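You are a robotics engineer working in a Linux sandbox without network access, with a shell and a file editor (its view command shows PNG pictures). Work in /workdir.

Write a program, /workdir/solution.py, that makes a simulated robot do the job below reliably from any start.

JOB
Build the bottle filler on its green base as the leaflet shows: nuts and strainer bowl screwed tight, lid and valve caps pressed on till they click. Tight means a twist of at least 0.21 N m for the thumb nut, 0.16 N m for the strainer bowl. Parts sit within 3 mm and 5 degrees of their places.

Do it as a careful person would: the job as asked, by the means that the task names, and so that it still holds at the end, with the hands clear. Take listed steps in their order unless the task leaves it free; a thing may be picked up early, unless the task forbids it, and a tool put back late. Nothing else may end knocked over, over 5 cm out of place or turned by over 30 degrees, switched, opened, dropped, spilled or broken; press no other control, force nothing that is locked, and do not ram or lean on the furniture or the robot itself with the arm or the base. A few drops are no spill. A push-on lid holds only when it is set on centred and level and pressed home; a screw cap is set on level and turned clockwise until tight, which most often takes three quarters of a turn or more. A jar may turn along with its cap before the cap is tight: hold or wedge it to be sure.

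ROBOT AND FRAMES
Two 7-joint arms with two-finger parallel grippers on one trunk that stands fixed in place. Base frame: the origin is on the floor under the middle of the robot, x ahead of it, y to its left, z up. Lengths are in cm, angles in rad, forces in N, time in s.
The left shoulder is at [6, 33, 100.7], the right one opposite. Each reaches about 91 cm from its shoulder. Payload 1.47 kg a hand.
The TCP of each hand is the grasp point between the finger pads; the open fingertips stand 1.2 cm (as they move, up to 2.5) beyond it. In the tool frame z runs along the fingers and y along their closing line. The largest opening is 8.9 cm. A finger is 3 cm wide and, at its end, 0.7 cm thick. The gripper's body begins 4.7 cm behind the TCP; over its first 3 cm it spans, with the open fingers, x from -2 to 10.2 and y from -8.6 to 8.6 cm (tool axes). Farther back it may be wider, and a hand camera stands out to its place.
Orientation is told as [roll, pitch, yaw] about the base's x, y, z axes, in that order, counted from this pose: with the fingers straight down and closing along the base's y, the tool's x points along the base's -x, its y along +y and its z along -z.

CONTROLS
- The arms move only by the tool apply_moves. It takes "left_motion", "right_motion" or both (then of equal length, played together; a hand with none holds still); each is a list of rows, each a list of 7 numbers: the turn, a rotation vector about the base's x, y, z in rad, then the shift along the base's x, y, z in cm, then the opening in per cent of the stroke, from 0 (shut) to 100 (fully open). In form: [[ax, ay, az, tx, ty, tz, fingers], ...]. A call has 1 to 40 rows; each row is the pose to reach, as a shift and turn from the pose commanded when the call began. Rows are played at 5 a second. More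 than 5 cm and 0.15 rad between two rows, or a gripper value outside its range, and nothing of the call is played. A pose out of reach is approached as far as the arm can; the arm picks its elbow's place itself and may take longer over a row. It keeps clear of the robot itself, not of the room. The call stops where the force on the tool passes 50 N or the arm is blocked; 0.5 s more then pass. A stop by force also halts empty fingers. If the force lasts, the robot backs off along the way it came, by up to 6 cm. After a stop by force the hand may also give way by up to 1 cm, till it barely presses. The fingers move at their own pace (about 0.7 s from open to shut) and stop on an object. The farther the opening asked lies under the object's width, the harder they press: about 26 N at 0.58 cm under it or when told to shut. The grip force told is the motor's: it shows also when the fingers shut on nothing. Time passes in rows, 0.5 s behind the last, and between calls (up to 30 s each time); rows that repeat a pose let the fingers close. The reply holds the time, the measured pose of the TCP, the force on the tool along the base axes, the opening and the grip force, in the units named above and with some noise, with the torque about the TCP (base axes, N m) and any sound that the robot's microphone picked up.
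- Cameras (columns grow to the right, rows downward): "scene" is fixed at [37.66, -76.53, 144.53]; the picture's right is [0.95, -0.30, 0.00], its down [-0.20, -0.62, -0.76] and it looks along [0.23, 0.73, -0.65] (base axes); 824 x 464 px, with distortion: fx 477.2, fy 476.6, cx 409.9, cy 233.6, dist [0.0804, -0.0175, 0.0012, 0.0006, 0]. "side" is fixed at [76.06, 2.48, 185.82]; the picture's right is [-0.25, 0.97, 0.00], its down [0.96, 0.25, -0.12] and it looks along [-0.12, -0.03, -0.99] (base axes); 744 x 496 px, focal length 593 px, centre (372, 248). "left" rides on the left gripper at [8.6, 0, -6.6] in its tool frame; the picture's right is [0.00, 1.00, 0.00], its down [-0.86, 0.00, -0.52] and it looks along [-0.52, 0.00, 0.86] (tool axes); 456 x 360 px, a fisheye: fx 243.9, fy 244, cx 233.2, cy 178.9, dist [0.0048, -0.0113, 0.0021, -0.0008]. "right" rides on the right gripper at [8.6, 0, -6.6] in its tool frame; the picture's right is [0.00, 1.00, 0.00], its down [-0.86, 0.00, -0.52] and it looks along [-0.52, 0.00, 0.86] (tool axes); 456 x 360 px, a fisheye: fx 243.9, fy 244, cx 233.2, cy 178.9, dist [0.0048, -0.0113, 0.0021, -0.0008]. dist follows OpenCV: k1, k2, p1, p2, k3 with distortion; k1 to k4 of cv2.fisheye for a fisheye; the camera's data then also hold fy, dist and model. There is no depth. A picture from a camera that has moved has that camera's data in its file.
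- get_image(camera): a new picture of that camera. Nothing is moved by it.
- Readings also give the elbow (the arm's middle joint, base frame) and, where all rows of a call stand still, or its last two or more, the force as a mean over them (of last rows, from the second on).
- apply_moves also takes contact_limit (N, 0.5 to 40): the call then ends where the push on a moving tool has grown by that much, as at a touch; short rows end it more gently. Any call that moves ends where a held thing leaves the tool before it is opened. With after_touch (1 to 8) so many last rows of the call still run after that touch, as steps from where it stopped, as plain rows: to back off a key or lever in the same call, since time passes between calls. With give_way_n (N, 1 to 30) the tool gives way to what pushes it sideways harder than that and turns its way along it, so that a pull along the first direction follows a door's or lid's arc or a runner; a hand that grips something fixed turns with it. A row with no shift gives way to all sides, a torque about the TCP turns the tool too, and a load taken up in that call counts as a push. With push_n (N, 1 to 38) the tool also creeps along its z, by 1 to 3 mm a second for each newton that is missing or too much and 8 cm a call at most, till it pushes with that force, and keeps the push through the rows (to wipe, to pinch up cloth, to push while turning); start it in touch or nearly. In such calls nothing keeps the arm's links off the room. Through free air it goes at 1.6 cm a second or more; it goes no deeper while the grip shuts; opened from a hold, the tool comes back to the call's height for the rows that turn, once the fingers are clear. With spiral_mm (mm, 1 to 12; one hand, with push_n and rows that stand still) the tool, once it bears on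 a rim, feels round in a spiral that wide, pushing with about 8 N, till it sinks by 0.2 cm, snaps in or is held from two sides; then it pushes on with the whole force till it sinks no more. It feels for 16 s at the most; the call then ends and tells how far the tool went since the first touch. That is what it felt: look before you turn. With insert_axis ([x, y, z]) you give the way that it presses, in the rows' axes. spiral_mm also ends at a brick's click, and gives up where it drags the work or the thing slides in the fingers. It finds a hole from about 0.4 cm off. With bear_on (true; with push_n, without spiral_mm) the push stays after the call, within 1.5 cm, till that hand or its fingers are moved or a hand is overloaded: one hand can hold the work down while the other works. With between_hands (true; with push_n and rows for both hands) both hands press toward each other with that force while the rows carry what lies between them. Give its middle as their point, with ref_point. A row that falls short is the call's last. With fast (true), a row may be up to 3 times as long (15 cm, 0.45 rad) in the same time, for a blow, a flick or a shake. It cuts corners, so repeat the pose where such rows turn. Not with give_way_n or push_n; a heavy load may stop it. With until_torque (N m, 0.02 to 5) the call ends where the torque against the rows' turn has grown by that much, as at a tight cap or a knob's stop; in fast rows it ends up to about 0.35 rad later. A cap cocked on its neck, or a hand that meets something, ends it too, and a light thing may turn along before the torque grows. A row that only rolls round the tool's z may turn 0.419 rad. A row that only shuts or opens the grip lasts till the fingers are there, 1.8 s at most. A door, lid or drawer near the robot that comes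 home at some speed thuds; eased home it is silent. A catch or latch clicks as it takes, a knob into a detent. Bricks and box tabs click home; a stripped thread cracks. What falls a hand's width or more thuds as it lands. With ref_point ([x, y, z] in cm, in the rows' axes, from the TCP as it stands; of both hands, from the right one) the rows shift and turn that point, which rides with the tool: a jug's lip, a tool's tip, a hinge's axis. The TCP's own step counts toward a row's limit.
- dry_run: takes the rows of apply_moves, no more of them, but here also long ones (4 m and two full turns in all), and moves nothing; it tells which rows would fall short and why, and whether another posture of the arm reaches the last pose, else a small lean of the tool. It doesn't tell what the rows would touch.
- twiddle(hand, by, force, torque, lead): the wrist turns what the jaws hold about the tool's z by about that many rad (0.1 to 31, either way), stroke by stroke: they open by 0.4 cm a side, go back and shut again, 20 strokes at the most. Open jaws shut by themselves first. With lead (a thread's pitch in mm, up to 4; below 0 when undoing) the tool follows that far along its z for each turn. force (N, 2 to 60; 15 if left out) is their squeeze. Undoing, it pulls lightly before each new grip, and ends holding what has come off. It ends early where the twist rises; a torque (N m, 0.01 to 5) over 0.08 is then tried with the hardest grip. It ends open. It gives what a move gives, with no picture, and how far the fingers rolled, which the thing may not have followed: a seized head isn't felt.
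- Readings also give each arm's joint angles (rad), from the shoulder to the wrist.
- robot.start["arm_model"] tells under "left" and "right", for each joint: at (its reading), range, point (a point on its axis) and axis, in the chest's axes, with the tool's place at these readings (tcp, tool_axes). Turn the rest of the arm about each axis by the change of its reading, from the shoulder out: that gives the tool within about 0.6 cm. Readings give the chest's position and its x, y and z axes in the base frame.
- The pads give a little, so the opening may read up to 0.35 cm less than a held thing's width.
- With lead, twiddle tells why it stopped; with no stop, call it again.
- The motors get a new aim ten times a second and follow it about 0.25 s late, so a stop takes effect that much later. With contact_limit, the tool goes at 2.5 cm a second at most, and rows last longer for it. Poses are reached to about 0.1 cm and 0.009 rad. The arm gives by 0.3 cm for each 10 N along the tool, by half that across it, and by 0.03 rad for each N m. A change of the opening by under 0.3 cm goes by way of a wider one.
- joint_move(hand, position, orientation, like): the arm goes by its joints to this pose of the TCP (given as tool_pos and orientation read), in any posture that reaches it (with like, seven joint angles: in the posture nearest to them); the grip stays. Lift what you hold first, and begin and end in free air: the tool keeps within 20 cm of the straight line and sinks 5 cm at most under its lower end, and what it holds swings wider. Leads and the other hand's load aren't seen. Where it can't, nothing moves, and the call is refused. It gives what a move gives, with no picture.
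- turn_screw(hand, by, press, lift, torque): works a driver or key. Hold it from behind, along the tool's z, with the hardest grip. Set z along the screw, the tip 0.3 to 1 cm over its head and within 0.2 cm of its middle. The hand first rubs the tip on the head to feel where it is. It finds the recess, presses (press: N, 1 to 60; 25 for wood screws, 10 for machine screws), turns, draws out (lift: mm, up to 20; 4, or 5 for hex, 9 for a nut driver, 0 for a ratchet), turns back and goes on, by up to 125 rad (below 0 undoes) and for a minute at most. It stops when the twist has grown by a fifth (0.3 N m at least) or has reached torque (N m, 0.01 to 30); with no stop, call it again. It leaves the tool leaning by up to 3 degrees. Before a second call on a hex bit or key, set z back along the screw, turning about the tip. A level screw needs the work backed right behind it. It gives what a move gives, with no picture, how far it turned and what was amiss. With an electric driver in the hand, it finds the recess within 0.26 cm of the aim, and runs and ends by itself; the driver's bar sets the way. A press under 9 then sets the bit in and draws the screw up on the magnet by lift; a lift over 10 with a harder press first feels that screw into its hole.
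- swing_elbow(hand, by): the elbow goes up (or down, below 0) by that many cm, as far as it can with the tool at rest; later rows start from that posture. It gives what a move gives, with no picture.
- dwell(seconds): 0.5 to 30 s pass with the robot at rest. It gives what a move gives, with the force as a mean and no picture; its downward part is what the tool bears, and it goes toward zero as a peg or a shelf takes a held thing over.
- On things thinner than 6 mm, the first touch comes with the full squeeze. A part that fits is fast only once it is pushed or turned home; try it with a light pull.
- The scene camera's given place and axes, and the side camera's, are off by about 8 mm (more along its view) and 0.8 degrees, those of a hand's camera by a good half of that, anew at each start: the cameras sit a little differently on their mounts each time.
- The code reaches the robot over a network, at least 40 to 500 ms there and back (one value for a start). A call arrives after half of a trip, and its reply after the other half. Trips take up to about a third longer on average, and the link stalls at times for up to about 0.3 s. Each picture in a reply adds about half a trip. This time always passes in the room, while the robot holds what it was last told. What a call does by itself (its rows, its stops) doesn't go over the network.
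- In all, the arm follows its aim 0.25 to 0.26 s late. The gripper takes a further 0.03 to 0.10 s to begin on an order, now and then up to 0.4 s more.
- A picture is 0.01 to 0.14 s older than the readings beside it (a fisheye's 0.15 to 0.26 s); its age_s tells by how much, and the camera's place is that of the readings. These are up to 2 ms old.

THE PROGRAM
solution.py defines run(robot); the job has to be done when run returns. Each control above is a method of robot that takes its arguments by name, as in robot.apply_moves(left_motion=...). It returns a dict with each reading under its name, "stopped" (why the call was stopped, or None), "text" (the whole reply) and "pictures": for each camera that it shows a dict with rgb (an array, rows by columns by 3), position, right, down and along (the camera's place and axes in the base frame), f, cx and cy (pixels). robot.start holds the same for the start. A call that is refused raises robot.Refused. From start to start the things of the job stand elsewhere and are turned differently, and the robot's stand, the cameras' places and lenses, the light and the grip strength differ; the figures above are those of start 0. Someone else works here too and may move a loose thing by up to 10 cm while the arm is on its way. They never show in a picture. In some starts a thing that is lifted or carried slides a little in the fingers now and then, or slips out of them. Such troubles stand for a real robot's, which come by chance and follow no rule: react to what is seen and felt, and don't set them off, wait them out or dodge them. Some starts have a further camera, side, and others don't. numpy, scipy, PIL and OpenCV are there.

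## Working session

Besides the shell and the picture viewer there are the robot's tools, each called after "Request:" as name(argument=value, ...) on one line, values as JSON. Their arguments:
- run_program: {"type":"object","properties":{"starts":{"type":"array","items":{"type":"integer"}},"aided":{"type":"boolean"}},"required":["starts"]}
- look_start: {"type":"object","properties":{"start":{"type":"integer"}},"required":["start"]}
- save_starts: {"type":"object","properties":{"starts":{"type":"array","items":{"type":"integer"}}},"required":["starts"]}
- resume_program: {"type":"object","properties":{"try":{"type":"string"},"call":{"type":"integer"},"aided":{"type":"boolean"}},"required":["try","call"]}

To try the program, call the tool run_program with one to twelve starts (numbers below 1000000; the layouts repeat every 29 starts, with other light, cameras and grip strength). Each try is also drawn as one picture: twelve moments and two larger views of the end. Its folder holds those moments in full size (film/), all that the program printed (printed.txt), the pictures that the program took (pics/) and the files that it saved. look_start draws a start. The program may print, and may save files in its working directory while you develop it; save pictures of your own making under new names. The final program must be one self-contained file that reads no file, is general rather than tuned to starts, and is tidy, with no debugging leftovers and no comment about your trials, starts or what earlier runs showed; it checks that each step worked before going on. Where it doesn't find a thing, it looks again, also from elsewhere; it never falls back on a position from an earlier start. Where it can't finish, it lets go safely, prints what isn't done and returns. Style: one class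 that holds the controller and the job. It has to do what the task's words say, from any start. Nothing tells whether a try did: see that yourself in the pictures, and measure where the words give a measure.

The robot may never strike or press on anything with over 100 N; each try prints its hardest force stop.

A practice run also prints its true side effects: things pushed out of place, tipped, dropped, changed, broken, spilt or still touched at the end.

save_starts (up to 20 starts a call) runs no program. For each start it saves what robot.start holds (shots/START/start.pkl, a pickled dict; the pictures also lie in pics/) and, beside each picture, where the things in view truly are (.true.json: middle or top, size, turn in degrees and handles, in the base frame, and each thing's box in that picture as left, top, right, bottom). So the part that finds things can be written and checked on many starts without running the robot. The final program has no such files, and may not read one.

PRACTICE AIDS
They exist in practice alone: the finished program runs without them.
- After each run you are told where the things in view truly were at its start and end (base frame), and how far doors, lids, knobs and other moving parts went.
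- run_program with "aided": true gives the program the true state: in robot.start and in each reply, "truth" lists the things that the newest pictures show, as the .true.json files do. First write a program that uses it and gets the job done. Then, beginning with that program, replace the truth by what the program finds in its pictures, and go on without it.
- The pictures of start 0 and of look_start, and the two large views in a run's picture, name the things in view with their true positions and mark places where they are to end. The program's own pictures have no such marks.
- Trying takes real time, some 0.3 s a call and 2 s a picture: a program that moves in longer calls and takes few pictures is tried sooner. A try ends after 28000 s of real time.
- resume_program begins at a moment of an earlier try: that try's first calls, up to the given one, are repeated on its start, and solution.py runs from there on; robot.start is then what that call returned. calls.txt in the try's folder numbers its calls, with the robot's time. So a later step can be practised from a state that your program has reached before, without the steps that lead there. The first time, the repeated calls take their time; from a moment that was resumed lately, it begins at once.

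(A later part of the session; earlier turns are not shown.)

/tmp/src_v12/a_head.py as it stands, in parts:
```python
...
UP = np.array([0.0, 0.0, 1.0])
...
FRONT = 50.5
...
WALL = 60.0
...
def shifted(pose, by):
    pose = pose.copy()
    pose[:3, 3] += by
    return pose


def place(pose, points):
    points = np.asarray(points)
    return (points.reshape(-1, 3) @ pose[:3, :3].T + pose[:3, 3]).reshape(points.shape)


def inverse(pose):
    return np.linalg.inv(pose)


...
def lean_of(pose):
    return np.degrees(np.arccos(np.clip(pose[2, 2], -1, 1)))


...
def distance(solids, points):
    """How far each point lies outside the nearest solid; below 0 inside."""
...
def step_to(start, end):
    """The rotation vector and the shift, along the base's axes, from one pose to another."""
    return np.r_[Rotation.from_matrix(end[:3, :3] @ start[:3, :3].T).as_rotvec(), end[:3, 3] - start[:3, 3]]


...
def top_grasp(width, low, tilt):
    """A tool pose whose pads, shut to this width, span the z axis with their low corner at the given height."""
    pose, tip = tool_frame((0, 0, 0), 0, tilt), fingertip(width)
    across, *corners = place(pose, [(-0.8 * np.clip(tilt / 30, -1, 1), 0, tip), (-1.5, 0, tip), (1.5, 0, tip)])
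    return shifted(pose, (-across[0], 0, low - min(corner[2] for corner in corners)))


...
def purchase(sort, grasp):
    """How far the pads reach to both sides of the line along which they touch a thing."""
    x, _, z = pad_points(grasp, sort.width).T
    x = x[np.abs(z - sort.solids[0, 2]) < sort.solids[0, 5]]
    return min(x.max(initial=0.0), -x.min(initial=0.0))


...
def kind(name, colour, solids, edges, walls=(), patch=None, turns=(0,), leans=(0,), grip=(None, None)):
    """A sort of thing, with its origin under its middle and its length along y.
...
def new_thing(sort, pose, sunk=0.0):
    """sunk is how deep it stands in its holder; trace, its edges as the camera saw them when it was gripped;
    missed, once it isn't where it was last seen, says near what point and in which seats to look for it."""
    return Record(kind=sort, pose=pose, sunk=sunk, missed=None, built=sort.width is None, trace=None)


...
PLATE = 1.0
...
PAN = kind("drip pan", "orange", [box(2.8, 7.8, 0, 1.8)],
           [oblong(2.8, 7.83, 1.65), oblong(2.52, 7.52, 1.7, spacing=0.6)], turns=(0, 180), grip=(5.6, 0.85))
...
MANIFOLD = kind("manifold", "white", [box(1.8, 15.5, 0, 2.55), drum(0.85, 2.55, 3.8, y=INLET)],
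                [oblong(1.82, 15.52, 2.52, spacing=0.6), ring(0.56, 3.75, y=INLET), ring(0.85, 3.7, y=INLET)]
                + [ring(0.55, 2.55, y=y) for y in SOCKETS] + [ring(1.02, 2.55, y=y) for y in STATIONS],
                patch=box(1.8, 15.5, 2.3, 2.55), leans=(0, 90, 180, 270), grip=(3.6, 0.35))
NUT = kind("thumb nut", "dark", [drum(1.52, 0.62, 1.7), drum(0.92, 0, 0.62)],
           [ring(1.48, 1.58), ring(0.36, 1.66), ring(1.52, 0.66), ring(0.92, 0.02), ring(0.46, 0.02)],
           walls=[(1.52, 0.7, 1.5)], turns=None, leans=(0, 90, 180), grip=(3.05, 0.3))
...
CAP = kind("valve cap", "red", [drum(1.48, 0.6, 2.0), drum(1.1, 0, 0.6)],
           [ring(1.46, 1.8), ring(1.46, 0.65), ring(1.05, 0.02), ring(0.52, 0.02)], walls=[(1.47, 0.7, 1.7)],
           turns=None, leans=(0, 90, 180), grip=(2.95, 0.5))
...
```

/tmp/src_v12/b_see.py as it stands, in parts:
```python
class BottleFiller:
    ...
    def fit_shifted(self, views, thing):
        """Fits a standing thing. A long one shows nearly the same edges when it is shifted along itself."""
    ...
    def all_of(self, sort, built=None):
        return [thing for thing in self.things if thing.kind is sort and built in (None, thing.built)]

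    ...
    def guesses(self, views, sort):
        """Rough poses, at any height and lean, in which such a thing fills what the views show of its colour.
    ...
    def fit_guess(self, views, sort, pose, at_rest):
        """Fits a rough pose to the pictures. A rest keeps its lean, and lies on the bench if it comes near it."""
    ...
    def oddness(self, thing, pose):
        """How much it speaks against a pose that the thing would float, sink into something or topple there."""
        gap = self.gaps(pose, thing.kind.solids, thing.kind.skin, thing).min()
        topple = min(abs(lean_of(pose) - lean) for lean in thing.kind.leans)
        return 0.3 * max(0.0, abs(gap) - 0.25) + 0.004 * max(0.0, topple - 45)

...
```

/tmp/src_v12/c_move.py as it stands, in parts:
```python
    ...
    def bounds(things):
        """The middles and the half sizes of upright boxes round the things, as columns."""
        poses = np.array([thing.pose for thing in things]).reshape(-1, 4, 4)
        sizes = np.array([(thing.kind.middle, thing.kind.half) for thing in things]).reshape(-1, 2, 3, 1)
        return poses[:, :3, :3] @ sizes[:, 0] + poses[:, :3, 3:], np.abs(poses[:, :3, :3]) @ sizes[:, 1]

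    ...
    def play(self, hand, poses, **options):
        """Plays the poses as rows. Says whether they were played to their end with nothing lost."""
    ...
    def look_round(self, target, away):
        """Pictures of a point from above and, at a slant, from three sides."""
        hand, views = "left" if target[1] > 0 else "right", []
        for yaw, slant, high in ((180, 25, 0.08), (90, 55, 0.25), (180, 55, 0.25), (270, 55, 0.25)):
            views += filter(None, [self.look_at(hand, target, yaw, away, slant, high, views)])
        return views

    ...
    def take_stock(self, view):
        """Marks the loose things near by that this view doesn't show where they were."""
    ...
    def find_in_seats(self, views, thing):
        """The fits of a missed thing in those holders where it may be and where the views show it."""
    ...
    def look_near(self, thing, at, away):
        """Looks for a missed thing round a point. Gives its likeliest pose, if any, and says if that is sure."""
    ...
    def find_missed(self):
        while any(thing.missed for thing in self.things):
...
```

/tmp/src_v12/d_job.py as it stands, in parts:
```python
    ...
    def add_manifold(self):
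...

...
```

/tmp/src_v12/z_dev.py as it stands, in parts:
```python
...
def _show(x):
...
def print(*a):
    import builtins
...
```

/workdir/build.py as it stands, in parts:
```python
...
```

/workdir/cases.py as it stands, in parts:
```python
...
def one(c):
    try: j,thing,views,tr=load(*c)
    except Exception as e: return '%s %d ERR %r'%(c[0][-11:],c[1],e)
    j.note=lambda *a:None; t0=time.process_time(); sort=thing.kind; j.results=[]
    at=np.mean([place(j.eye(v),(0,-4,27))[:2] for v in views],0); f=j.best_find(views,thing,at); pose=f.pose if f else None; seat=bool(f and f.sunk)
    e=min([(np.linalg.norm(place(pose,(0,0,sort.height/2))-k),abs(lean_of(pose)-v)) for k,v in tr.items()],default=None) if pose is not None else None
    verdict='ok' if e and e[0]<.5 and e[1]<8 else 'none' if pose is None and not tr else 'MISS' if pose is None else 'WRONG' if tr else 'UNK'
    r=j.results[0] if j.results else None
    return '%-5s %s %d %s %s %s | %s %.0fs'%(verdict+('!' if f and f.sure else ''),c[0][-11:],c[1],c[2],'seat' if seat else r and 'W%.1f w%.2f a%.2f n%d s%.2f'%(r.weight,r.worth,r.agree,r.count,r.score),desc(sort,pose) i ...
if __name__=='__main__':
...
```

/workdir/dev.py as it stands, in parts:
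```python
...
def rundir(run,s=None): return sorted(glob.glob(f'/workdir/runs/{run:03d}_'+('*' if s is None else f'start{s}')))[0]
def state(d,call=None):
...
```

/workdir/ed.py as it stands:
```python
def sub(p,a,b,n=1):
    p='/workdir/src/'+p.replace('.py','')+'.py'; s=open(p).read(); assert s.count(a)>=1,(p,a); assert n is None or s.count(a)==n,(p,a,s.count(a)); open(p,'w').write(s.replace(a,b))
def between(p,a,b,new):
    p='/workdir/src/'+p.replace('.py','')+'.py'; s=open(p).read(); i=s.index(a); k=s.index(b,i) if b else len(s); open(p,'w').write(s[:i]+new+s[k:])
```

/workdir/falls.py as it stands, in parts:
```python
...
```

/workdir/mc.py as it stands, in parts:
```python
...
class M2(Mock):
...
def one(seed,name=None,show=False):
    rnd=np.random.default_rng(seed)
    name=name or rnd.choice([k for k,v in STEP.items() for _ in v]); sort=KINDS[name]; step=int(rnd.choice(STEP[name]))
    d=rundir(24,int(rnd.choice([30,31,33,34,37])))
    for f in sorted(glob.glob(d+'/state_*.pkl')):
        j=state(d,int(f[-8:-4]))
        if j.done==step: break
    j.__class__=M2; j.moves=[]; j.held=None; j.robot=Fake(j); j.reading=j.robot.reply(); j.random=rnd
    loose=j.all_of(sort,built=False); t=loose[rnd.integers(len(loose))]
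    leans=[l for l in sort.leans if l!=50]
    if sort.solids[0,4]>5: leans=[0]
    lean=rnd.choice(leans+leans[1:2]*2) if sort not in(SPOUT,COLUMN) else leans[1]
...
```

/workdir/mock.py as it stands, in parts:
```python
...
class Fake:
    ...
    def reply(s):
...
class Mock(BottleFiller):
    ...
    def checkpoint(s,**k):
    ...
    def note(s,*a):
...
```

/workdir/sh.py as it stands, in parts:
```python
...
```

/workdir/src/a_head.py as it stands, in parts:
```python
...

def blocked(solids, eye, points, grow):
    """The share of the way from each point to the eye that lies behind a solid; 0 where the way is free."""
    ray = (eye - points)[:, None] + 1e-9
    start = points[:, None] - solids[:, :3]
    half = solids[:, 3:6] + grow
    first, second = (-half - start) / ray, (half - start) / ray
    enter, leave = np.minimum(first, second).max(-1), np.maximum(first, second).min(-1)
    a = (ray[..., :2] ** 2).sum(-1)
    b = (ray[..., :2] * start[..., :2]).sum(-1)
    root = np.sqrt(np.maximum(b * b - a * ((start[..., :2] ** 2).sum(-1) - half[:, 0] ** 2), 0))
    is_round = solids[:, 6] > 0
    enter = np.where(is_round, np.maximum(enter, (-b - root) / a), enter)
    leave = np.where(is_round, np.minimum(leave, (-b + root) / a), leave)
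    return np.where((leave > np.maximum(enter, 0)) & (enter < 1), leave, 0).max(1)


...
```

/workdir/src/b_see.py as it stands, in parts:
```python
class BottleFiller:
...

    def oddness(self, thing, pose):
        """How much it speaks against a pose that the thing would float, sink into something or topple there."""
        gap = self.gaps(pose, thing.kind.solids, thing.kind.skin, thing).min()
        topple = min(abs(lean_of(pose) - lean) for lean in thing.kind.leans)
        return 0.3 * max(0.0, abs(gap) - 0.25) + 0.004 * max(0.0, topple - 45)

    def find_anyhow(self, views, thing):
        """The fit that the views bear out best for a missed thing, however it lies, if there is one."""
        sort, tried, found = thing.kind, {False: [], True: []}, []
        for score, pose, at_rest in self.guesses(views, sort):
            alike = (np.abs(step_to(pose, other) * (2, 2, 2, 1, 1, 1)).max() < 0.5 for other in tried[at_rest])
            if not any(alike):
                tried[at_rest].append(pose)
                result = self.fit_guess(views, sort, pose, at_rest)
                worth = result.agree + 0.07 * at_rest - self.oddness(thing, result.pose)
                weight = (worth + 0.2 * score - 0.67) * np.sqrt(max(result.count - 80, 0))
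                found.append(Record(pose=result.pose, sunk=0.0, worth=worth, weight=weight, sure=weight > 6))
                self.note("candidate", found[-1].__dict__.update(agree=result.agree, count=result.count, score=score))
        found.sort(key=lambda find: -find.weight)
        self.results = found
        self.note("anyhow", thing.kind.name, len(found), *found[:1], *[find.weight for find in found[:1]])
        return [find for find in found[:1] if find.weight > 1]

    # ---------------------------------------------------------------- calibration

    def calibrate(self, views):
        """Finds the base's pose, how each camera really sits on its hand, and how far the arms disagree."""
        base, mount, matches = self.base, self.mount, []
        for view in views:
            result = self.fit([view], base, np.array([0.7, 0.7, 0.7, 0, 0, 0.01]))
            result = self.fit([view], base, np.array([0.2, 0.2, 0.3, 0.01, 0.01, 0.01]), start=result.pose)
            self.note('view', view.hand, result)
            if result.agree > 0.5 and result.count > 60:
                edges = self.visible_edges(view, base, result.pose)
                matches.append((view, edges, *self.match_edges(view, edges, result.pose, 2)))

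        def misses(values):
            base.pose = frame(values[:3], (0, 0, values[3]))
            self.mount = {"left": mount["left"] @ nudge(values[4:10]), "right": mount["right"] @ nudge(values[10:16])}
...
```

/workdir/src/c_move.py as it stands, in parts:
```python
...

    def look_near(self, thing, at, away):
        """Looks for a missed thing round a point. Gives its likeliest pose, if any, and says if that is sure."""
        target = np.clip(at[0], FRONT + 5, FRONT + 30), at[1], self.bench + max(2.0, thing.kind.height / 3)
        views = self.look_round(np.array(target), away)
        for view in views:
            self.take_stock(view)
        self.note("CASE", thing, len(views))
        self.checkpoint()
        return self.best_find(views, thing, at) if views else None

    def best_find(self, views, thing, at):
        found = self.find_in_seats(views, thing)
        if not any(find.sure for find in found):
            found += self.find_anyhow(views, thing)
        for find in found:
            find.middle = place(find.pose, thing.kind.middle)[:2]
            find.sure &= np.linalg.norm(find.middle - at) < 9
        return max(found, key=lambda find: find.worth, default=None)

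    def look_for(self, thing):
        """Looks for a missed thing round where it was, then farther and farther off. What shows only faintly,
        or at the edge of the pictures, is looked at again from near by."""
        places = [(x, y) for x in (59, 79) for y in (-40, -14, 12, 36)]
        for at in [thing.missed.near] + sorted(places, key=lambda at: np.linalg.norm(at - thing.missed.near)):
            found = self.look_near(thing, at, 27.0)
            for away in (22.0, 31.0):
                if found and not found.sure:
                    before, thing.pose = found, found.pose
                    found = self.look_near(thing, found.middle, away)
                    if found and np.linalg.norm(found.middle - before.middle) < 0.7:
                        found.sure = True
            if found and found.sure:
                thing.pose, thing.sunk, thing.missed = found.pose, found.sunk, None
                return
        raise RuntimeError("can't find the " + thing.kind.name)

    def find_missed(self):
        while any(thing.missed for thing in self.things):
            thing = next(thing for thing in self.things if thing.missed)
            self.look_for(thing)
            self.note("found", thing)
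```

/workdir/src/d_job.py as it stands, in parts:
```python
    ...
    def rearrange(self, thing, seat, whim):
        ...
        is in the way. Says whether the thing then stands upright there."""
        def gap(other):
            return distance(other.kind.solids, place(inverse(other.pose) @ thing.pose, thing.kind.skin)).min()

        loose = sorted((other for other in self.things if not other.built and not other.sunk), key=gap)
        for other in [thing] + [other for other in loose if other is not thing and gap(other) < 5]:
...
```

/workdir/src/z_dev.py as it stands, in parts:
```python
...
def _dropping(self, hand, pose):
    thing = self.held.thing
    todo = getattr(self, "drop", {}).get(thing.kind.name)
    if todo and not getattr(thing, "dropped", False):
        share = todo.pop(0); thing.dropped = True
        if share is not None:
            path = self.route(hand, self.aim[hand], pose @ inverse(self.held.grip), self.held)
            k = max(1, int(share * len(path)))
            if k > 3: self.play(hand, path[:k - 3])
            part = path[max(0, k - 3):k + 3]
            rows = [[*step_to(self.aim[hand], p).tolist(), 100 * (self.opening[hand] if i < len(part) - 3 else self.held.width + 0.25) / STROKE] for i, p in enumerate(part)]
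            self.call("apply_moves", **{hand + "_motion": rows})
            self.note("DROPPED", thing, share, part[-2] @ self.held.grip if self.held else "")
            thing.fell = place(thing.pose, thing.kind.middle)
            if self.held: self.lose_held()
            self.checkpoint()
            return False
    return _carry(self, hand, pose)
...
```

```bash
cd /workdir; export OMP_NUM_THREADS=1 OPENBLAS_NUM_THREADS=1; cat > /tmp/e1.py <<'EOF'
import sys; sys.path.insert(0,'/workdir')
from ed import *
sub('a_head','''def blocked(solids''','''def gap_to(other, sort, pose):
    """How far a thing of this sort, at this pose, is from the other thing."""
    return distance(other.kind.solids, place(inverse(other.pose) @ pose, sort.skin)).min()


def blocked(solids''')
between('b_see','    def oddness(','    # ---------------------------------------------------------------- calibration','''    def oddness(self, thing, pose):
        """How much it speaks against a pose that the thing would float, sink into something or topple there.
        It may well stand in the hollow of another thing, unless that one has its colour and is what shows."""
        sort = thing.kind
        gaps = self.gaps(pose, sort.solids, sort.skin, thing)
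        is_mistaken = any(other is not thing and other.kind.colour == sort.colour and gap_to(other, sort, pose) < 0
                          for other in self.things)
        gap = gaps.min() if is_mistaken else min(gaps[0], max(gaps.min(), -0.55))
        topple = min(abs(lean_of(pose) - lean) for lean in sort.leans)
        return 0.3 * max(0.0, abs(gap) - 0.25) + 0.004 * max(0.0, topple - 45)

    def depth_in(self, thing, pose):
        """How far the thing has to be lifted from this pose to be free of what it stands in."""
        lifts = np.arange(0, 7, 0.5)
        gaps = [self.gaps(shifted(pose, UP * lift), thing.kind.solids, thing.kind.skin, thing).min() for lift in lifts]
        return lifts[np.argmax(np.array(gaps) > -0.3)]

    def find_anyhow(self, views, thing):
        """The fit that the views bear out best for a missed thing, however it lies, if there is one."""
        sort, tried, found = thing.kind, {False: [], True: []}, []
        on_rims = [new_thing(sort, shifted(seat.pose, UP * seat.depth * share))
                   for seat in thing.missed.seats if seat.depth for share in (0.5, 1)]
        on_rims = [(0.5, self.fit_shifted(views, caught).pose, False) for caught in on_rims]
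        for score, pose, at_rest in self.guesses(views, sort) + on_rims:
            alike = (np.abs(step_to(pose, other) * (2, 2, 2, 1, 1, 1)).max() < 0.5 for other in tried[at_rest])
            if not any(alike):
                tried[at_rest].append(pose)
                result = self.fit_guess(views, sort, pose, at_rest)
                worth = result.agree + 0.07 * at_rest - self.oddness(thing, result.pose)
                weight = (worth + 0.2 * score - 0.67) * np.sqrt(max(result.count - 80, 0))
                found.append(Record(pose=result.pose, worth=worth, weight=weight, sure=weight > 6))
                self.note("candidate", found[-1].__dict__.update(agree=result.agree, count=result.count, score=score))
        found.sort(key=lambda find: -find.weight)
        self.results = found
        self.note("anyhow", thing.kind.name, len(found), *found[:1], *[find.weight for find in found[:1]])
        return [Record(**vars(find), sunk=self.depth_in(thing, find.pose)) for find in found[:1] if find.weight > 1]

''')
between('c_move','    def look_near(','    def find_missed(','''    def look_near(self, thing, at, away):
        """Looks for a missed thing round a point. Gives its likeliest pose, if any, and says if that is sure."""
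        views = self.look_round(np.clip(at, (FRONT + 5, -WALL, self.bench + 2), (FRONT + 30, WALL, np.inf)), away)
        for view in views:
            self.take_stock(view)
        self.note("CASE", thing, len(views))
        self.checkpoint()
        return self.best_find(views, thing, at) if views else None

    def best_find(self, views, thing, at):
        found = self.find_in_seats(views, thing)
        if not any(find.sure for find in found):
            found += self.find_anyhow(views, thing)
        for find in found:
            find.middle = place(find.pose, thing.kind.middle)
            find.sure &= np.linalg.norm(find.middle - at) < 9
        return max(found, key=lambda find: find.worth, default=None)

    def places_to_look(self, thing):
        """Where a missed thing may be: on top of what stood under it, on the bench there, or farther and farther off."""
        near, level = thing.missed.near, self.bench + thing.kind.height / 3
        middles, halves = self.bounds([other for other in self.things if not other.missed])
        under = (np.abs(near - middles[:, :2, 0]) < halves[:, :2, 0] + 0.5).all(1)
        top = (middles + halves)[under, 2].max(initial=level)
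        others = sorted(((x, y) for x in (59, 79) for y in (-40, -14, 12, 36)), key=lambda at: np.linalg.norm(at - near))
        return np.array([(*near, top)] * int(top > level + 6) + [(*at, level) for at in [near] + others])

    def look_for(self, thing):
        """Looks for a missed thing. What shows only faintly, or at the edge of the pictures, is looked at again."""
        for at in self.places_to_look(thing):
            found = self.look_near(thing, at, 27.0)
            for away in (22.0, 31.0):
                if found and not found.sure:
                    before, thing.pose = found, found.pose
                    found = self.look_near(thing, found.middle, away)
                    if found and np.linalg.norm((found.middle - before.middle)[:2]) < 0.7:
                        found.sure = True
            if found and found.sure:
                thing.pose, thing.sunk, thing.missed = found.pose, found.sunk, None
                return
        raise RuntimeError("can't find the " + thing.kind.name)

''')
sub('d_job','''        def gap(other):
            return distance(other.kind.solids, place(inverse(other.pose) @ thing.pose, thing.kind.skin)).min()

        loose''','''        gap = partial(gap_to, sort=thing.kind, pose=thing.pose)
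        loose''')
sub('z_dev','''            if k > 3: self.play(hand, path[:k - 3])
''','''            if k > 3: self.play(hand, path[:k - 3])
            if not self.held: return False
''')
EOF
python3 /tmp/e1.py; sed -i 's/at=np.mean(\[place(j.eye(v),(0,-4,27))\[:2\] for v in views\],0)/at=np.mean([place(j.eye(v),(0,-4,27)) for v in views],0)/; s/seat=bool(f and f.sunk)/seat=bool(f and not hasattr(f,"weight"))/' cases.py; sed -i "s/desc(sort,pose) if pose is not None else/desc(sort,pose)+' sunk %.1f'%f.sunk if pose is not None else/" cases.py
time python3 cases.py '036_start*' 2>&1 | cut -c1-200
```

```text
ok!   036_start79 133 bottle W8.1 w0.86 a0.79 n623 s0.80 [66.2 24.6 75.5] head 71 lean 90 sunk 0.0 |  5s
ok    036_start79 247 bottle W7.7 w0.92 a0.85 n524 s0.57 [82.2 31.3 75.5] head -58 lean 90 sunk 0.0 |  8s
ok!   036_start79 268 bottle W9.1 w0.92 a0.85 n594 s0.75 [82.2 31.3 75.5] head -59 lean 90 sunk 0.0 |  6s
ok!   036_start79 317 bottle W10.5 w0.93 a0.86 n622 s0.95 [64.9 39.  75.5] head 88 lean 90 sunk 0.0 |  4s
ok!   036_start79 403 thumb nut W9.1 w1.02 a0.95 n356 s0.99 [65.9 25.  74.8] head 0 lean 0 sunk 0.0 |  7s
ok!   036_start79 533 manifold W12.0 w0.95 a0.88 n1070 s0.50 [61.4  1.2 75.9] head 0 lean 0 sunk 0.0 |  12s
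ok!   036_start79 597 thumb nut W9.1 w0.93 a0.86 n476 s1.00 [67.9 23.8 74.8] head -3 lean 180 sunk 0.0 |  8s
ok    036_start79 722 thumb nut W7.3 w0.90 a0.83 n410 s0.83 [ 53.9 -36.9  75.5] head -176 lean 90 sunk 0.0 |  7s
ok!   036_start79 739 thumb nut W6.2 w0.77 a0.70 n447 s1.10 [ 53.8 -37.   75.5] head -176 lean 90 sunk 0.0 |  4s
UNK   036_start79 931 lid seat [69.5  8.8 97.4] head 0 lean 0 sunk 0.9 | {} 3s
none  036_start79 943 lid W-0.0 w-0.03 a0.00 n0 s0.50 [69.5  8.8 97.9] head 0 lean 0 | {} 2s
none  036_start79 946 lid W-0.0 w-0.03 a0.00 n0 s0.50 [69.5  8.8 97.9] head 0 lean 0 | {} 2s
none  036_start79 968 lid None None | {} 2s
ok    036_start79 998 spout W4.7 w0.83 a0.92 n345 s0.68 [ 74.7 -32.8  82.6] head 2 lean 37 sunk 2.0 |  4s
ok    036_start79 1017 spout W2.6 w0.81 a0.90 n177 s0.59 [ 74.6 -32.8  82.6] head 3 lean 37 sunk 2.0 |  5s
ok    036_start79 1032 spout W3.5 w0.74 a0.83 n334 s0.74 [ 74.7 -32.8  82.6] head 1 lean 37 sunk 2.0 |  4s
MISS  036_start79 1045 spout W-0.0 w0.51 a0.71 n69 s0.64 [ 79.4 -38.1  76.4] head -52 lean 132 | {(74.8, -32.8, 82.5): 36} 3s
ok    036_start79 1103 spout seat [69.6 -8.  88.8] head 0 lean 0 sunk 6.0 |  0s
none  036_start79 1151 valve cap W-3.0 w0.03 a0.21 n111 s0.50 [70.1 -0.1 94.4] head -139 lean 12 | {} 3s
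none  036_start79 1157 valve cap W-0.0 w0.00 a0.00 n0 s0.50 [69.5 -0.6 93.5] head 0 lean 0 | {} 2s
none  036_start79 1177 valve cap W-0.0 w0.00 a0.00 n0 s0.50 [69.5 -0.6 93.5] head 0 lean 0 | {} 3s
none  036_start79 1197 valve cap None None | {} 2s
ok!   036_start80 81 drip pan W11.2 w0.93 a0.86 n680 s1.00 [59.7 34.  74.9] head 0 lean 0 sunk 0.0 |  9s
ok    036_start81 107 bottle nest W5.4 w0.78 a0.87 n763 s0.50 [69.6 -0.8 77.6] head -87 lean 6 sunk 1.5 |  13s
ok    036_start81 122 bottle nest W5.9 w0.83 a0.92 n603 s0.50 [69.6 -0.8 77.6] head -86 lean 6 sunk 1.0 |  14s
ok    036_start81 135 bottle nest W3.9 w0.72 a0.81 n758 s0.50 [69.6 -0.8 77.5] head -88 lean 6 sunk 1.5 |  14s
MISS  036_start81 154 bottle nest W-0.0 w-3.37 a0.83 n18 s0.51 [79.4 66.6 75. ] head 103 lean 7 | {(69.6, -0.8, 77.6): 6} 5s
ok!   036_start82 109 bottle nest W12.3 w0.90 a0.83 n902 s1.00 [66.6 34.2 75.4] head 0 lean 0 sunk 0.0 |  10s
ok!   036_start82 195 bottle W6.6 w0.83 a0.76 n592 s0.67 [65.1 22.5 75.5] head 166 lean 90 sunk 0.0 |  5s
ok!   036_start82 434 manifold W11.3 w0.91 a0.84 n1080 s0.59 [62.5  2.6 75.9] head 0 lean 0 sunk 0.0 |  13s
MISS  036_start82 495 thumb nut W0.1 w0.62 a0.64 n126 s0.32 [63.5 16.3 74.9] head 96 lean 180 | {(57.3, 31.3, 74.8): 180} 6s
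ok    036_start82 514 thumb nut W3.2 w0.93 a0.86 n155 s0.57 [57.3 31.3 74.9] head 126 lean 180 sunk 0.0 |  8s
ok!   036_start82 536 thumb nut W7.4 w0.92 a0.85 n441 s0.71 [57.3 31.2 74.9] head -94 lean 180 sunk 0.0 |  6s
WRONG 036_start82 671 thumb nut W3.3 w0.75 a0.68 n325 s0.67 [ 62.9 -14.5  74.9] head 0 lean 0 sunk 0.0 | {(62.9, -14.4, 75.2): 33} 8s
WRONG 036_start82 687 thumb nut W3.8 w0.69 a0.69 n322 s1.14 [ 62.9 -14.4  75.2] head -96 lean 14 sunk 0.0 | {(62.9, -14.4, 75.2): 33} 8s
ok!   036_start82 715 valve cap W6.8 w0.85 a0.79 n400 s0.96 [ 64.  -28.4  75.5] head -76 lean 90 sunk 0.0 |  6s
WRONG 036_start83 86 drip pan W5.5 w0.71 a0.64 n680 s0.92 [70.1 -1.9 76.5] head 0 lean 0 sunk 0.0 | {(70.1, -1.9, 76.5): 180} 11s
WRONG 036_start83 101 drip pan W5.1 w0.68 a0.61 n680 s0.99 [70.1 -1.9 76.5] head 0 lean 0 sunk 0.0 | {(70.1, -1.9, 76.5): 180} 11s
real	2m9.399s
user	3m57.372s
sys	0m11.430s
```

```bash
cd /workdir; export OMP_NUM_THREADS=1 OPENBLAS_NUM_THREADS=1; cat mock.py; sed -i 's/d=rundir(24,int(rnd.choice(\[30,31,33,34,37\])))/d=rundir(34,int(rnd.choice([67,68,69,70,71,72,74,75,76,77,78])))/' mc.py; time python3 mc.py 100 120 2>&1 | cut -c1-220; python3 falls.py '03[1-6]' | sort | cut -c1-80 | paste - - | column -t -s$'\t'
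```

```text
"""kinematic dry run of the planner on the worlds of runs: mock.py RUNGLOB..."""
from dev import *
from multiprocessing import Pool
import dev
class Fake:
    Refused=RuntimeError
    def __init__(s,j): s.j=j; s.pose={h:j.rest_pose(h) for h in HANDS}; s.t=0; s.open={h:8.9 for h in HANDS}
    def reply(s):
        r={'stopped':None,'text':'rolled: 0.1 rose to the torque','time_s':s.t,'left_elbow':[0,33,130]}
        for h in HANDS:
            y,t,ro=np.radians(tool_angles(s.pose[h])); r[h+'_orientation']=[ro,t,y]; r[h+'_tool_pos']=s.pose[h][:3,3]
            r[h+'_grip_width']=s.open[h]; r[h+"_joint angles"]=[0]*7; r[h+'_finger_force']=0; r[h+'_wrist_force']=r[h+'_torque']=[0,0,0]
        return r
    def apply_moves(s,left_motion=None,right_motion=None,**o):
        h='left' if left_motion else 'right'; rows=np.array(left_motion or right_motion)
        d=np.diff(np.vstack([np.zeros(7),rows]),axis=0)
        assert np.linalg.norm(d[:,3:6],axis=1).max()<=5
        ps=[s.pose[h]]+[stepped(s.pose[h],r[:6]) for r in rows]
        assert max(np.linalg.norm(step_to(a,b)[:3]) for a,b in zip(ps,ps[1:]))<=.15
        sp=min(s.j.spare_reach(h,p) for p in ps)
        if sp<0.2: print('  SPARE',sp)
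        s.pose[h]=ps[-1]; s.t+=.2*len(rows)+.8
        if o.get('contact_limit')==5 and (len(rows)==1 or np.allclose(rows[-1],rows[-2])): s.pose[h]=shifted(ps[-1],UP*.6); s.j.touch=True
        o=rows[-1,6]*.089
        s.open[h]=o+.9 if s.j.held or abs(o-s.open[h]+.9+SPREAD)<.05 or (abs(o+.9-s.open[h])<.05) else o
        r=s.reply()
        if s.j.__dict__.pop('touch',0): r['stopped']='touch'
        return r
    def twiddle(s,**k): return s.reply()
    def swing_elbow(s,**k): return s.reply()
class Mock(BottleFiller):
    def look(s,h): return Record(at=s.measured(h))
    def tool(s,v): return v.at
    def take_stock(s,v): pass
    def confirm(s,v,t,needed=0): return Record(pose=t.pose,agree=1,count=100)
    def fit(s,v,t,doubt,axes=None,start=None,loyal=0): return Record(pose=t.pose if start is None else start,agree=1,count=1)
    def traced(s,*a): return None
    def press_home(s,p): return True
    def screw_tight(s,t,seat,*a): t.pose=shifted(t.pose,-a[2]*UP); return True
    def checkpoint(s,**k):
        b=io.BytesIO(); dev._P(b).dump(k); restore(Record(start=0),b.getvalue())
    def note(s,*a):
        if a[0]=='plan': print('%4.0f'%s.robot.t,a[1],a[2].kind.name,a[2].pose[:2,3].round(0),'take',tool_angles(a[3])[:2].round(0),'put',tool_angles(a[4])[:2].round(0),'cost %.1f'%a[5],end=' ')
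        if a[0]=='placed': print('->',a[1].pose[:3,3].round(0),'cpu %.1f'%(time.process_time()-s.t0),s.info); s.t0=time.process_time(); s.info=''
    def route(s,h,a,g,load,**k):
        p=super().route(h,a,g,load,**k)
        if p is None: print('(no route%s)'%(' PLANNED' if load is None or load is s.held else ''),end=' ')
        elif s.held:
            P=np.array([(q@s.held.grip)[:3,3] for q in [a]+p]); L=np.linalg.norm(np.diff(P,axis=0),axis=1); H=(P[1:,2]+P[:-1,2])/2-74
            C=[i for i in range(1,len(P)) if L[i-1]<1e-6]
            s.info='len %.0f high %.0f gap %.1f '%(L.sum(),(L*np.clip((H-4)/12,0,1)).sum(),min(s.clearance(h,q,load) for q in p[3:-4] or p))+' '.join('(%.0f %.0f %.0f t%.0f y%.0f)'%(*(P[i]-(0,0,74)),*tool_angles(p[i-1])[[1,0]]) for i in C[:-1])
        return p
def world(d):
    j=state(d,51); j.__class__=Mock; j.arm_error={h:np.zeros(3) for h in HANDS}
    j.robot=Fake(j); j.reading=j.robot.reply(); j.aim=dict(j.robot.pose); j.done=1; j.t0=time.process_time(); j.info=''
    return j
def go(d):
    import contextlib
    b=io.StringIO()
    with contextlib.redirect_stdout(b):
        j=world(d); print('START',d[-12:])
        try: j.upto(21)
        except Exception:
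            import traceback; print(traceback.format_exc())
    return b.getvalue()
if __name__=='__main__':
    with Pool(2) as p:
        for m in p.imap(go,[d for a in sys.argv[1:] for d in sorted(glob.glob('/workdir/runs/'+a))]): print(m,flush=True)
FAIL RuntimeError("can't get hold of the column") 111 column step 7 [ 87.2 -26.8  75.2] lean 90 head 69 gap 9.0 cpu 0 0 
FAIL RuntimeError("can't get hold of the thumb nut") 121 thumb nut step 10 [75.8 14.  74.8] lean 0 head 0 gap 0.3 cpu 1 0 
FAIL RuntimeError("can't get hold of the column") 125 column step 8 [ 80.5 -17.8  75.3] lean 90 head -56 gap 0.8 cpu 1 0 
FAIL RuntimeError("can't get hold of the column") 127 column step 7 [ 83.1 -16.2  75.3] lean 90 head -74 gap 9.0 cpu 0 0 
FAIL RuntimeError("can't get hold of the column") 133 column step 8 [ 81.  -10.3  75.3] lean 90 head -93 gap 9.0 cpu 1 0 
FAIL RuntimeError("can't get hold of the column") 139 column step 7 [ 80.6 -14.7  75.3] lean 90 head 100 gap 9.0 cpu 0 0 
FAIL RuntimeError("can't get hold of the thumb nut") 144 thumb nut step 11 [76.   8.1 74.8] lean 0 head 0 gap 0.6 cpu 1 0 
FAIL RuntimeError("can't get hold of the column") 150 column step 7 [85.9 -2.1 75.3] lean 90 head -96 gap 9.0 cpu 1 0 
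FAIL RuntimeError("can't get hold of the spout") 151 spout step 16 [ 76.8 -41.2  75.1] lean 82 head 99 gap 0.0 cpu 1 0 
FAIL RuntimeError("can't get hold of the spout") 167 spout step 15 [ 75.3 -17.   75.1] lean 82 head 92 gap 0.1 cpu 1 0 
FAIL RuntimeError("can't get hold of the thumb nut") 168 thumb nut step 6 [78.4  1.1 74.9] lean 180 head 33 gap 0.0 cpu 1 1 l nut(0>0) [140  30   0]>[120  30   0]
FAIL RuntimeError("can't get hold of the spout") 171 spout step 15 [ 78.6 -22.4  75. ] lean 82 head -107 gap 1.4 cpu 0 0 
FAIL RuntimeError("can't get hold of the spout") 173 spout step 15 [76.  -5.7 75.1] lean 82 head -103 gap 0.2 cpu 1 0 
FAIL RuntimeError("can't get hold of the lid") 177 lid step 14 [ 77.7 -35.4  76.9] lean 90 head -125 gap 0.6 cpu 1 0 
FAIL RuntimeError("can't get hold of the valve cap") 183 valve cap step 20 [ 75.5 -12.4  75.5] lean 90 head -91 gap 0.1 cpu 1 0 
FAIL RuntimeError("can't get hold of the thumb nut") 189 thumb nut step 6 [85.9 17.8 74.9] lean 180 head 172 gap 0.0 cpu 1 1 l nut(0>0) [190  10   0]>[190  10   0]
FAIL RuntimeError("can't get hold of the thumb nut") 190 thumb nut step 10 [76.4 -1.2 75.5] lean 90 head -33 gap 1.3 cpu 1 0 
FAIL RuntimeError("can't get hold of the spout") 192 spout step 16 [ 82.4 -11.8  75.1] lean 82 head 113 gap 9.0 cpu 0 0 
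FAIL RuntimeError("can't get hold of the valve cap") 194 valve cap step 20 [69.2 18.8 76.5] lean 90 head -131 gap 0.0 cpu 1 0 
FAIL RuntimeError("can't get hold of the thumb nut") 195 thumb nut step 6 [78.2 -0.1 75.6] lean 90 head 178 gap 0.1 cpu 1 1 l nut(0>0) [160  30   0]>[120  30   0]
FAIL RuntimeError("can't get hold of the valve cap") 208 valve cap step 20 [ 80.7 -32.3  75.5] lean 90 head -76 gap 9.0 cpu 0 0 
FAIL RuntimeError("can't get hold of the spout") 217 spout step 17 [ 80.  -32.4  75.1] lean 82 head -138 gap 1.5 cpu 0 0 
ok 98 of 120 moves [19 34 31 34  2] cpu [1.22 2.7  4.53]
real	1m22.540s
user	2m41.598s
sys	0m0.238s
bash: column: command not found
```

```bash
cd /workdir; python3 - <<'EOF'
import glob,re,numpy as np,sys
rows=[]
for f in sorted(glob.glob('runs/0[23]*/log.txt')):
    pend={}; L=open(f).read().split('\n')
    for i,l in enumerate(L):
        m=re.match(r'#(\d+) \S+ (slipped|found) ([a-z ]+) \[([^\]]*)\] (rpy|ytr) \[([^\]]*)\]',l)
        if not m: continue
        p=np.array(m.group(4).split(),float); a=np.array(m.group(6).split(),float); k=m.group(3)
        if m.group(2)=='slipped':
            fake=any('DROPPED' in x for x in L[max(0,i-3):i+5])
            if k in pend: rows.append((pend[k][1],k,f[5:8]+f[14:16],'(%.0f %.0f) h%.0f LOST'%(*(pend[k][0]-(0,0,74)),)))
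            pend[k]=(p,fake)
        elif k in pend:
            q,fake=pend.pop(k); lean=np.degrees(np.arccos(np.cos(np.radians(a[0]))*np.cos(np.radians(a[1])))) if m.group(5)=='rpy' else 180-abs(a[1])
            rows.append((fake,k,f[5:8]+f[14:16],'(%.0f %.0f) h%.0f >(%.0f %.0f %.0f) l%.0f'%(q[0],q[1],q[2]-74,p[0],p[1],p[2]-74,lean)))
    for k,v in pend.items(): rows.append((v[1],k,f[5:8]+f[14:16],'(%.0f %.0f) h%.0f LOST'%(*(v[0]-(0,0,74)),)))
for r in sorted(rows):
    if not r[0] and r[2][:3] not in('021','022','023'): print(*r[1:])
EOF
ls runs | cut -c1-3 | uniq -c | tail -17 | paste - - - - - -
```

```text
bottle 02432 (68 4) h7 >(61 17 2) l90
bottle 0261/ (68 15) h7 >(66 26 2) l90
bottle 0261/ (69 29) h8 >(74 31 2) l92
bottle 0261/ (78 17) h8 >(79 23 0) l0
bottle 02740 (70 0) h7 >(74 9 2) l92
bottle 02848 (80 30) h6 >(85 36 2) l90
bottle 02852 (69 37) h3 >(70 38 -0) l0
bottle nest 02743 (66 38) h14 >(64 40 -0) l0
bottle nest 02848 (65 30) h4 >(66 31 0) l0
bottle nest 03680 (64 36) h7 LOST
column 02429 (73 -22) h5 >(73 -23 1) l0
column 0261/ (69 -2) h8 LOST
column 0261/ (73 -22) h5 LOST
column 02741 (73 -22) h5 >(73 -22 1) l0
column 02850 (70 -15) h8 >(70 -19 1) l48
column 03158 (70 15) h3 >(70 15 1) l0
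drip pan 0262/ (69 2) h6 >(64 12 0) l0
drip pan 02741 (70 -1) h7 >(70 -1 1) l0
drip pan 03472 (56 37) h4 >(56 37 0) l0
drip pan 03683 (69 -2) h2 >(70 -2 2) l0
lid 0261/ (59 -34) h8 >(58 -47 0) l0
manifold 0261/ (58 2) h7 >(56 2 0) l0
manifold 03474 (63 4) h19 >(60 4 0) l0
spout 0261/ (68 -34) h13 >(69 -42 0) l79
spout 0261/ (70 -9) h17 >(74 -17 0) l80
spout 03364 (73 -42) h7 >(73 -42 1) l0
spout 03365 (57 -6) h2 >(57 -7 0) l82
spout 03476 (73 -37) h7 >(73 -37 1) l0
strainer 0261/ (65 -5) h17 LOST
strainer 03364 (60 9) h14 LOST
strainer 03473 (60 9) h14 >(54 -2 0) l0
strainer bowl 0261/ (66 -1) h14 >(62 -15 3) l90
strainer bowl 03467 (62 9) h16 >(62 9 0) l0
strainer bowl 03474 (62 9) h10 >(54 8 3) l90
thumb nut 02429 (68 26) h3 >(68 25 0) l0
thumb nut 0261/ (69 15) h19 >(79 11 0) l0
thumb nut 0261/ (73 13) h14 LOST
thumb nut 02848 (67 -5) h19 LOST
thumb nut 02850 (66 25) h4 >(77 22 0) l0
thumb nut 02947 (60 -1) h17 >(63 -9 2) l180
thumb nut 02947 (65 1) h21 >(90 42 2) l99
thumb nut 02947 (69 -8) h21 LOST
thumb nut 03054 (70 5) h17 LOST
thumb nut 03156 (69 20) h20 >(71 29 2) l90
thumb nut 03157 (61 2) h5 >(61 15 0) l0
thumb nut 03364 (71 34) h9 >(54 46 2) l90
valve cap 02436 (67 -24) h22 >(64 -34 1) l90
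valve cap 02438 (65 -19) h22 >(66 -21 1) l90
valve cap 0261/ (63 -17) h14 >(56 -38 1) l90
valve cap 0261/ (66 -22) h7 >(64 -32 0) l0
valve cap 02850 (64 -19) h22 LOST
valve cap 02947 (64 -21) h18 >(68 -22 1) l90
valve cap 02947 (64 -21) h21 >(65 -12 1) l90
valve cap 02947 (65 -16) h21 >(59 -13 2) l180
valve cap 02947 (67 -6) h21 >(92 32 8) l169
valve cap 02947 (68 -3) h22 LOST
valve cap 02947 (68 -7) h22 >(57 -14 -0) l0
valve cap 03156 (68 -15) h21 >(60 -18 2) l180
valve cap 03157 (59 -8) h22 >(62 -17 2) l180
valve cap 03158 (67 2) h22 >(53 14 0) l0
valve cap 03467 (62 -11) h11 >(62 -23 0) l0
valve cap 03474 (60 -2) h11 >(62 3 2) l180
      1 020	      1 021	      4 022	      2 023	     10 024	      4 025
      2 026	      8 027	      6 028	      1 029	      2 030	      6 031
      2 032	      4 033	     12 034	      1 035	      5 036	
```

```bash
cd /workdir; export OMP_NUM_THREADS=1 OPENBLAS_NUM_THREADS=1; cat > /tmp/e2.py <<'EOF'
import sys; sys.path.insert(0,'/workdir')
from ed import *
between('d_job','            offsets = [] if seat.depth','        elif length > 5 or','''            shifts = [(by, 0, 0) for by in [0.8, -0.8] + [share * length for share in (0.55, -0.55) if length > 5]]
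            if sort.hold_above < PLATE < middle + half - 0.6:
                shifts.append((0, 0, PLATE + 0.2 - sort.hold_above))
            if not seat.depth:
                found += [(shifted(grasp, by), price + 3 + by[2]) for by in shifts for grasp, price in found[::2]]
''')
EOF
python3 /tmp/e2.py; python3 sh.py '036_start82' '.' 430 470 | cut -c1-200 | head -30; cat > /tmp/t.py <<'EOF'
import sys; sys.path.insert(0,'/workdir')
from mc import *
j=state(rundir(36,82),458); j.__class__=M2; j.moves=[]; j.held=None; j.robot=Fake(j); j.reading=j.robot.reply()
t=j.all_of(MANIFOLD)[0]; print(dev._show(t), t.missed)
try: j.add_manifold()
except Exception as e: print(repr(e))
print(j.moves)
for s in (PAN,NUT,CAP,MANIFOLD): print(s.name,[round(purchase(s,top_grasp(s.width,1.2,t)),2) for t in range(0,61,10)])
EOF
python3 /tmp/t.py
```

```text
== 036_start82
#434 765s CASE manifold [64.92 2.24 74.] [-0. 0.1 -2.1] {T[-2.42 0.26 -0.] y2 t0} 4
#434 765s confirm manifold [69.49 1.02 88.] y0.2 [[68.33 -0.82 88.] y0.7 a0.33 n 590] 0.00
#434 765s anyhow manifold 5 [[62.58 2.56 74.12] [0. -1.6 1.5] a0.81 n 1080] 9.03
The fall 434 manifold [65. 2. 95.] [63. 3. 76.] lean 2
#434 765s found manifold [62.58 2.56 74.12] [0. -1.6 1.5] {T[-0.03 -0.06 -0.12] y2 t0}
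#434 765s plan left strainer bowl [57.33 -18.56 74.] y0. [57.21 -18.54 78.86] ytr [170. 10. 0.] [56.38 25. 78.86] ytr [180. 10. 0.] 6.90
#437 778s confirm strainer bowl [57.33 -18.56 74.] y0. [[57.25 -18.58 74.] y0. a0.69 n 204] 0.83
#437 778s pick left strainer bowl [57.25 -18.58 74.] y0.
#442 786s gripped 5.19 22.60 strainer bowl [57.25 -18.58 74.] y0. [[57.44 -18.75 74.13] [-0.4 -0.8 0.1] a0.75 n 198]
#444 787s turned 0.96 0.95 [0.01 0.04 -0. -0.01 0. -0.01]
#444 787s held strainer bowl [57.29 -18.63 75.5] [-0.3 0. 0.1] 5.19 [0. 0. -0. -0.01 0. 0.] 0.96
#448 796s turned 0.82 0.82 [0. 0.05 -0. -0.02 0. -0.02]
#448 796s held strainer bowl [56.44 24.96 76.84] [-0.1 -0.1 10.] 5.19 [0. -0. -0. -0.02 0. 0.01] 0.82
#451 800s turned 0.83 0.84 [-0. -0.06 0. -0.01 0. -0.01]
#451 800s held strainer bowl [56.54 25.04 74.88] [-0.1 -0.1 10.] 5.19 [0. -0. -0. -0.01 -0. 0.01] 0.83
#453 > stopped in row 4 (left hand): TOUCH
#453 803s down strainer bowl [56.53 25.01 73.99] [-0.1 -0.1 10.1] [-0.11 -0.11 0.07 0.03 0.01 -0.01] [-0.1, -0.5, -0.3]
#454 803s turned 0.82 0.82 [-0. 0. -0. -0. 0. -0.01]
#454 803s held strainer bowl [56.53 25.01 73.99] [-0.1 -0.1 10.1] 5.19 [0. 0. -0. -0.01 -0. 0.01] 0.82
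#458 808s placed strainer bowl [56.52 25.01 74.] y0. [[56.52 24.97 74.] y0. a0.72 n 204] [[56.72 25. 74.03] [0.3 -1.7 -0.] a0.84 n 204] [56.5 25. 74.] y0.
Trace 458 manifold RuntimeError("can't get hold of the manifold")
#458 808s plan left thumb nut [62.46 32.55 74.] y0. {T[0.04 0.05 -0.05] y-55 t0} [62.37 32.55 76.89] ytr [180. 5. 0.] [69.37 14.52 94.2] ytr [180.2 5. 0.] 8.34
#461 814s confirm thumb nut [62.46 32.55 74.] y0. {T[0.04 0.05 -0.05] y-55 t0} [[62.53 32.56 74.] y0. a0.78 n 83] 0.95
#461 814s pick left thumb nut [62.53 32.56 74.] y0. {T[-0.03 0.04 -0.05] y-55 t0}
#466 820s gripped 3.07 24.90 thumb nut [62.53 32.56 74.] y0. {T[-0.03 0.04 0.05] y-55 t1} [[62.46 32.58 73.94] [0.1 1.4 -0.1] a0.75 n 68]
#469 828s DROPPED thumb nut [69.55 14.64 92.78] [-0.1 -0.1 0.5] 0.90 [69.45 14.52 92.8] y0.2
The thumb nut slipped out of the fingers.
#469 828s slipped thumb nut [69.55 14.64 92.78] [-0.1 -0.1 0.5]
manifold [62.58  2.56 74.12] rpy [ 0.  -1.6  1.5] None
['l old(2>0) [91 30 -2]>[90 30  0]', 'l old(0>0) [90 20  0]>[90 20  0]']
drip pan [np.float64(1.5), np.float64(1.32), np.float64(0.69), np.float64(0.43), np.float64(0.15), np.float64(-0.0), np.float64(-0.0)]
thumb nut [np.float64(1.5), np.float64(1.3), np.float64(0.41), np.float64(0.17), np.float64(0.0), np.float64(-0.0), np.float64(-0.0)]
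valve cap [np.float64(1.5), np.float64(1.35), np.float64(1.18), np.float64(0.69), np.float64(0.38), np.float64(0.19), np.float64(0.1)]
manifold [np.float64(1.5), np.float64(1.44), np.float64(1.39), np.float64(1.36), np.float64(1.07), np.float64(0.64), np.float64(0.4)]
```

```bash
cd /workdir; export OMP_NUM_THREADS=1 OPENBLAS_NUM_THREADS=1; cat > /tmp/e2.py <<'EOF'
import sys; sys.path.insert(0,'/workdir')
from ed import *
sub('d_job','''            if not seat.depth:
                found += [(shifted(grasp, by), price + 3 + by[2]) for by in shifts for grasp, price in found[::2]]
''','''            found += [(shifted(grasp, by), price + 3 + by[2]) for by in shifts for grasp, price in found[::2]
                      if not seat.depth and purchase(sort, shifted(grasp, by * UP)) > 0.2]
''')
EOF
python3 /tmp/e2.py; python3 /tmp/t.py | head -2; python3 mock.py 034_start67 | tail -4 | cut -c1-200; python3 build.py
```

```text
manifold [62.58  2.56 74.12] rpy [ 0.  -1.6  1.5] None
['l old(2>0) [91 30 -2]>[90 30  0]', 'l old(0>0) [90 20  0]>[90 20  0]']
 616 right valve cap [ 62. -20.] take [260.  20.] put [260.  20.] cost 12.2 -> [69.  3. 92.] cpu 3.4 len 57 high 23 gap 2.3 (62 -20 3 t20 y260) (60 -20 3 t20 y260) (59 3 3 t20 y260) (59 3 22 t20 y260)
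 645 right valve cap [ 65. -27.] take [220.  10.] put [240.  10.] cost 9.4 -> [69. -2. 92.] cpu 2.5 len 56 high 36 gap 2.7 (65 -27 11 t10 y220) (60 -3 11 t10 y220) (61 -3 11 t10 y220) (60 -2 22 t10 y2
 676 right valve cap [ 65. -33.] take [210.  10.] put [260.  10.] cost 9.1 -> [69. -8. 92.] cpu 2.4 len 56 high 36 gap 2.8 (65 -33 11 t10 y210) (62 -8 11 t10 y210) (61 -8 22 t10 y260) (69 -8 22 t10 y2
```

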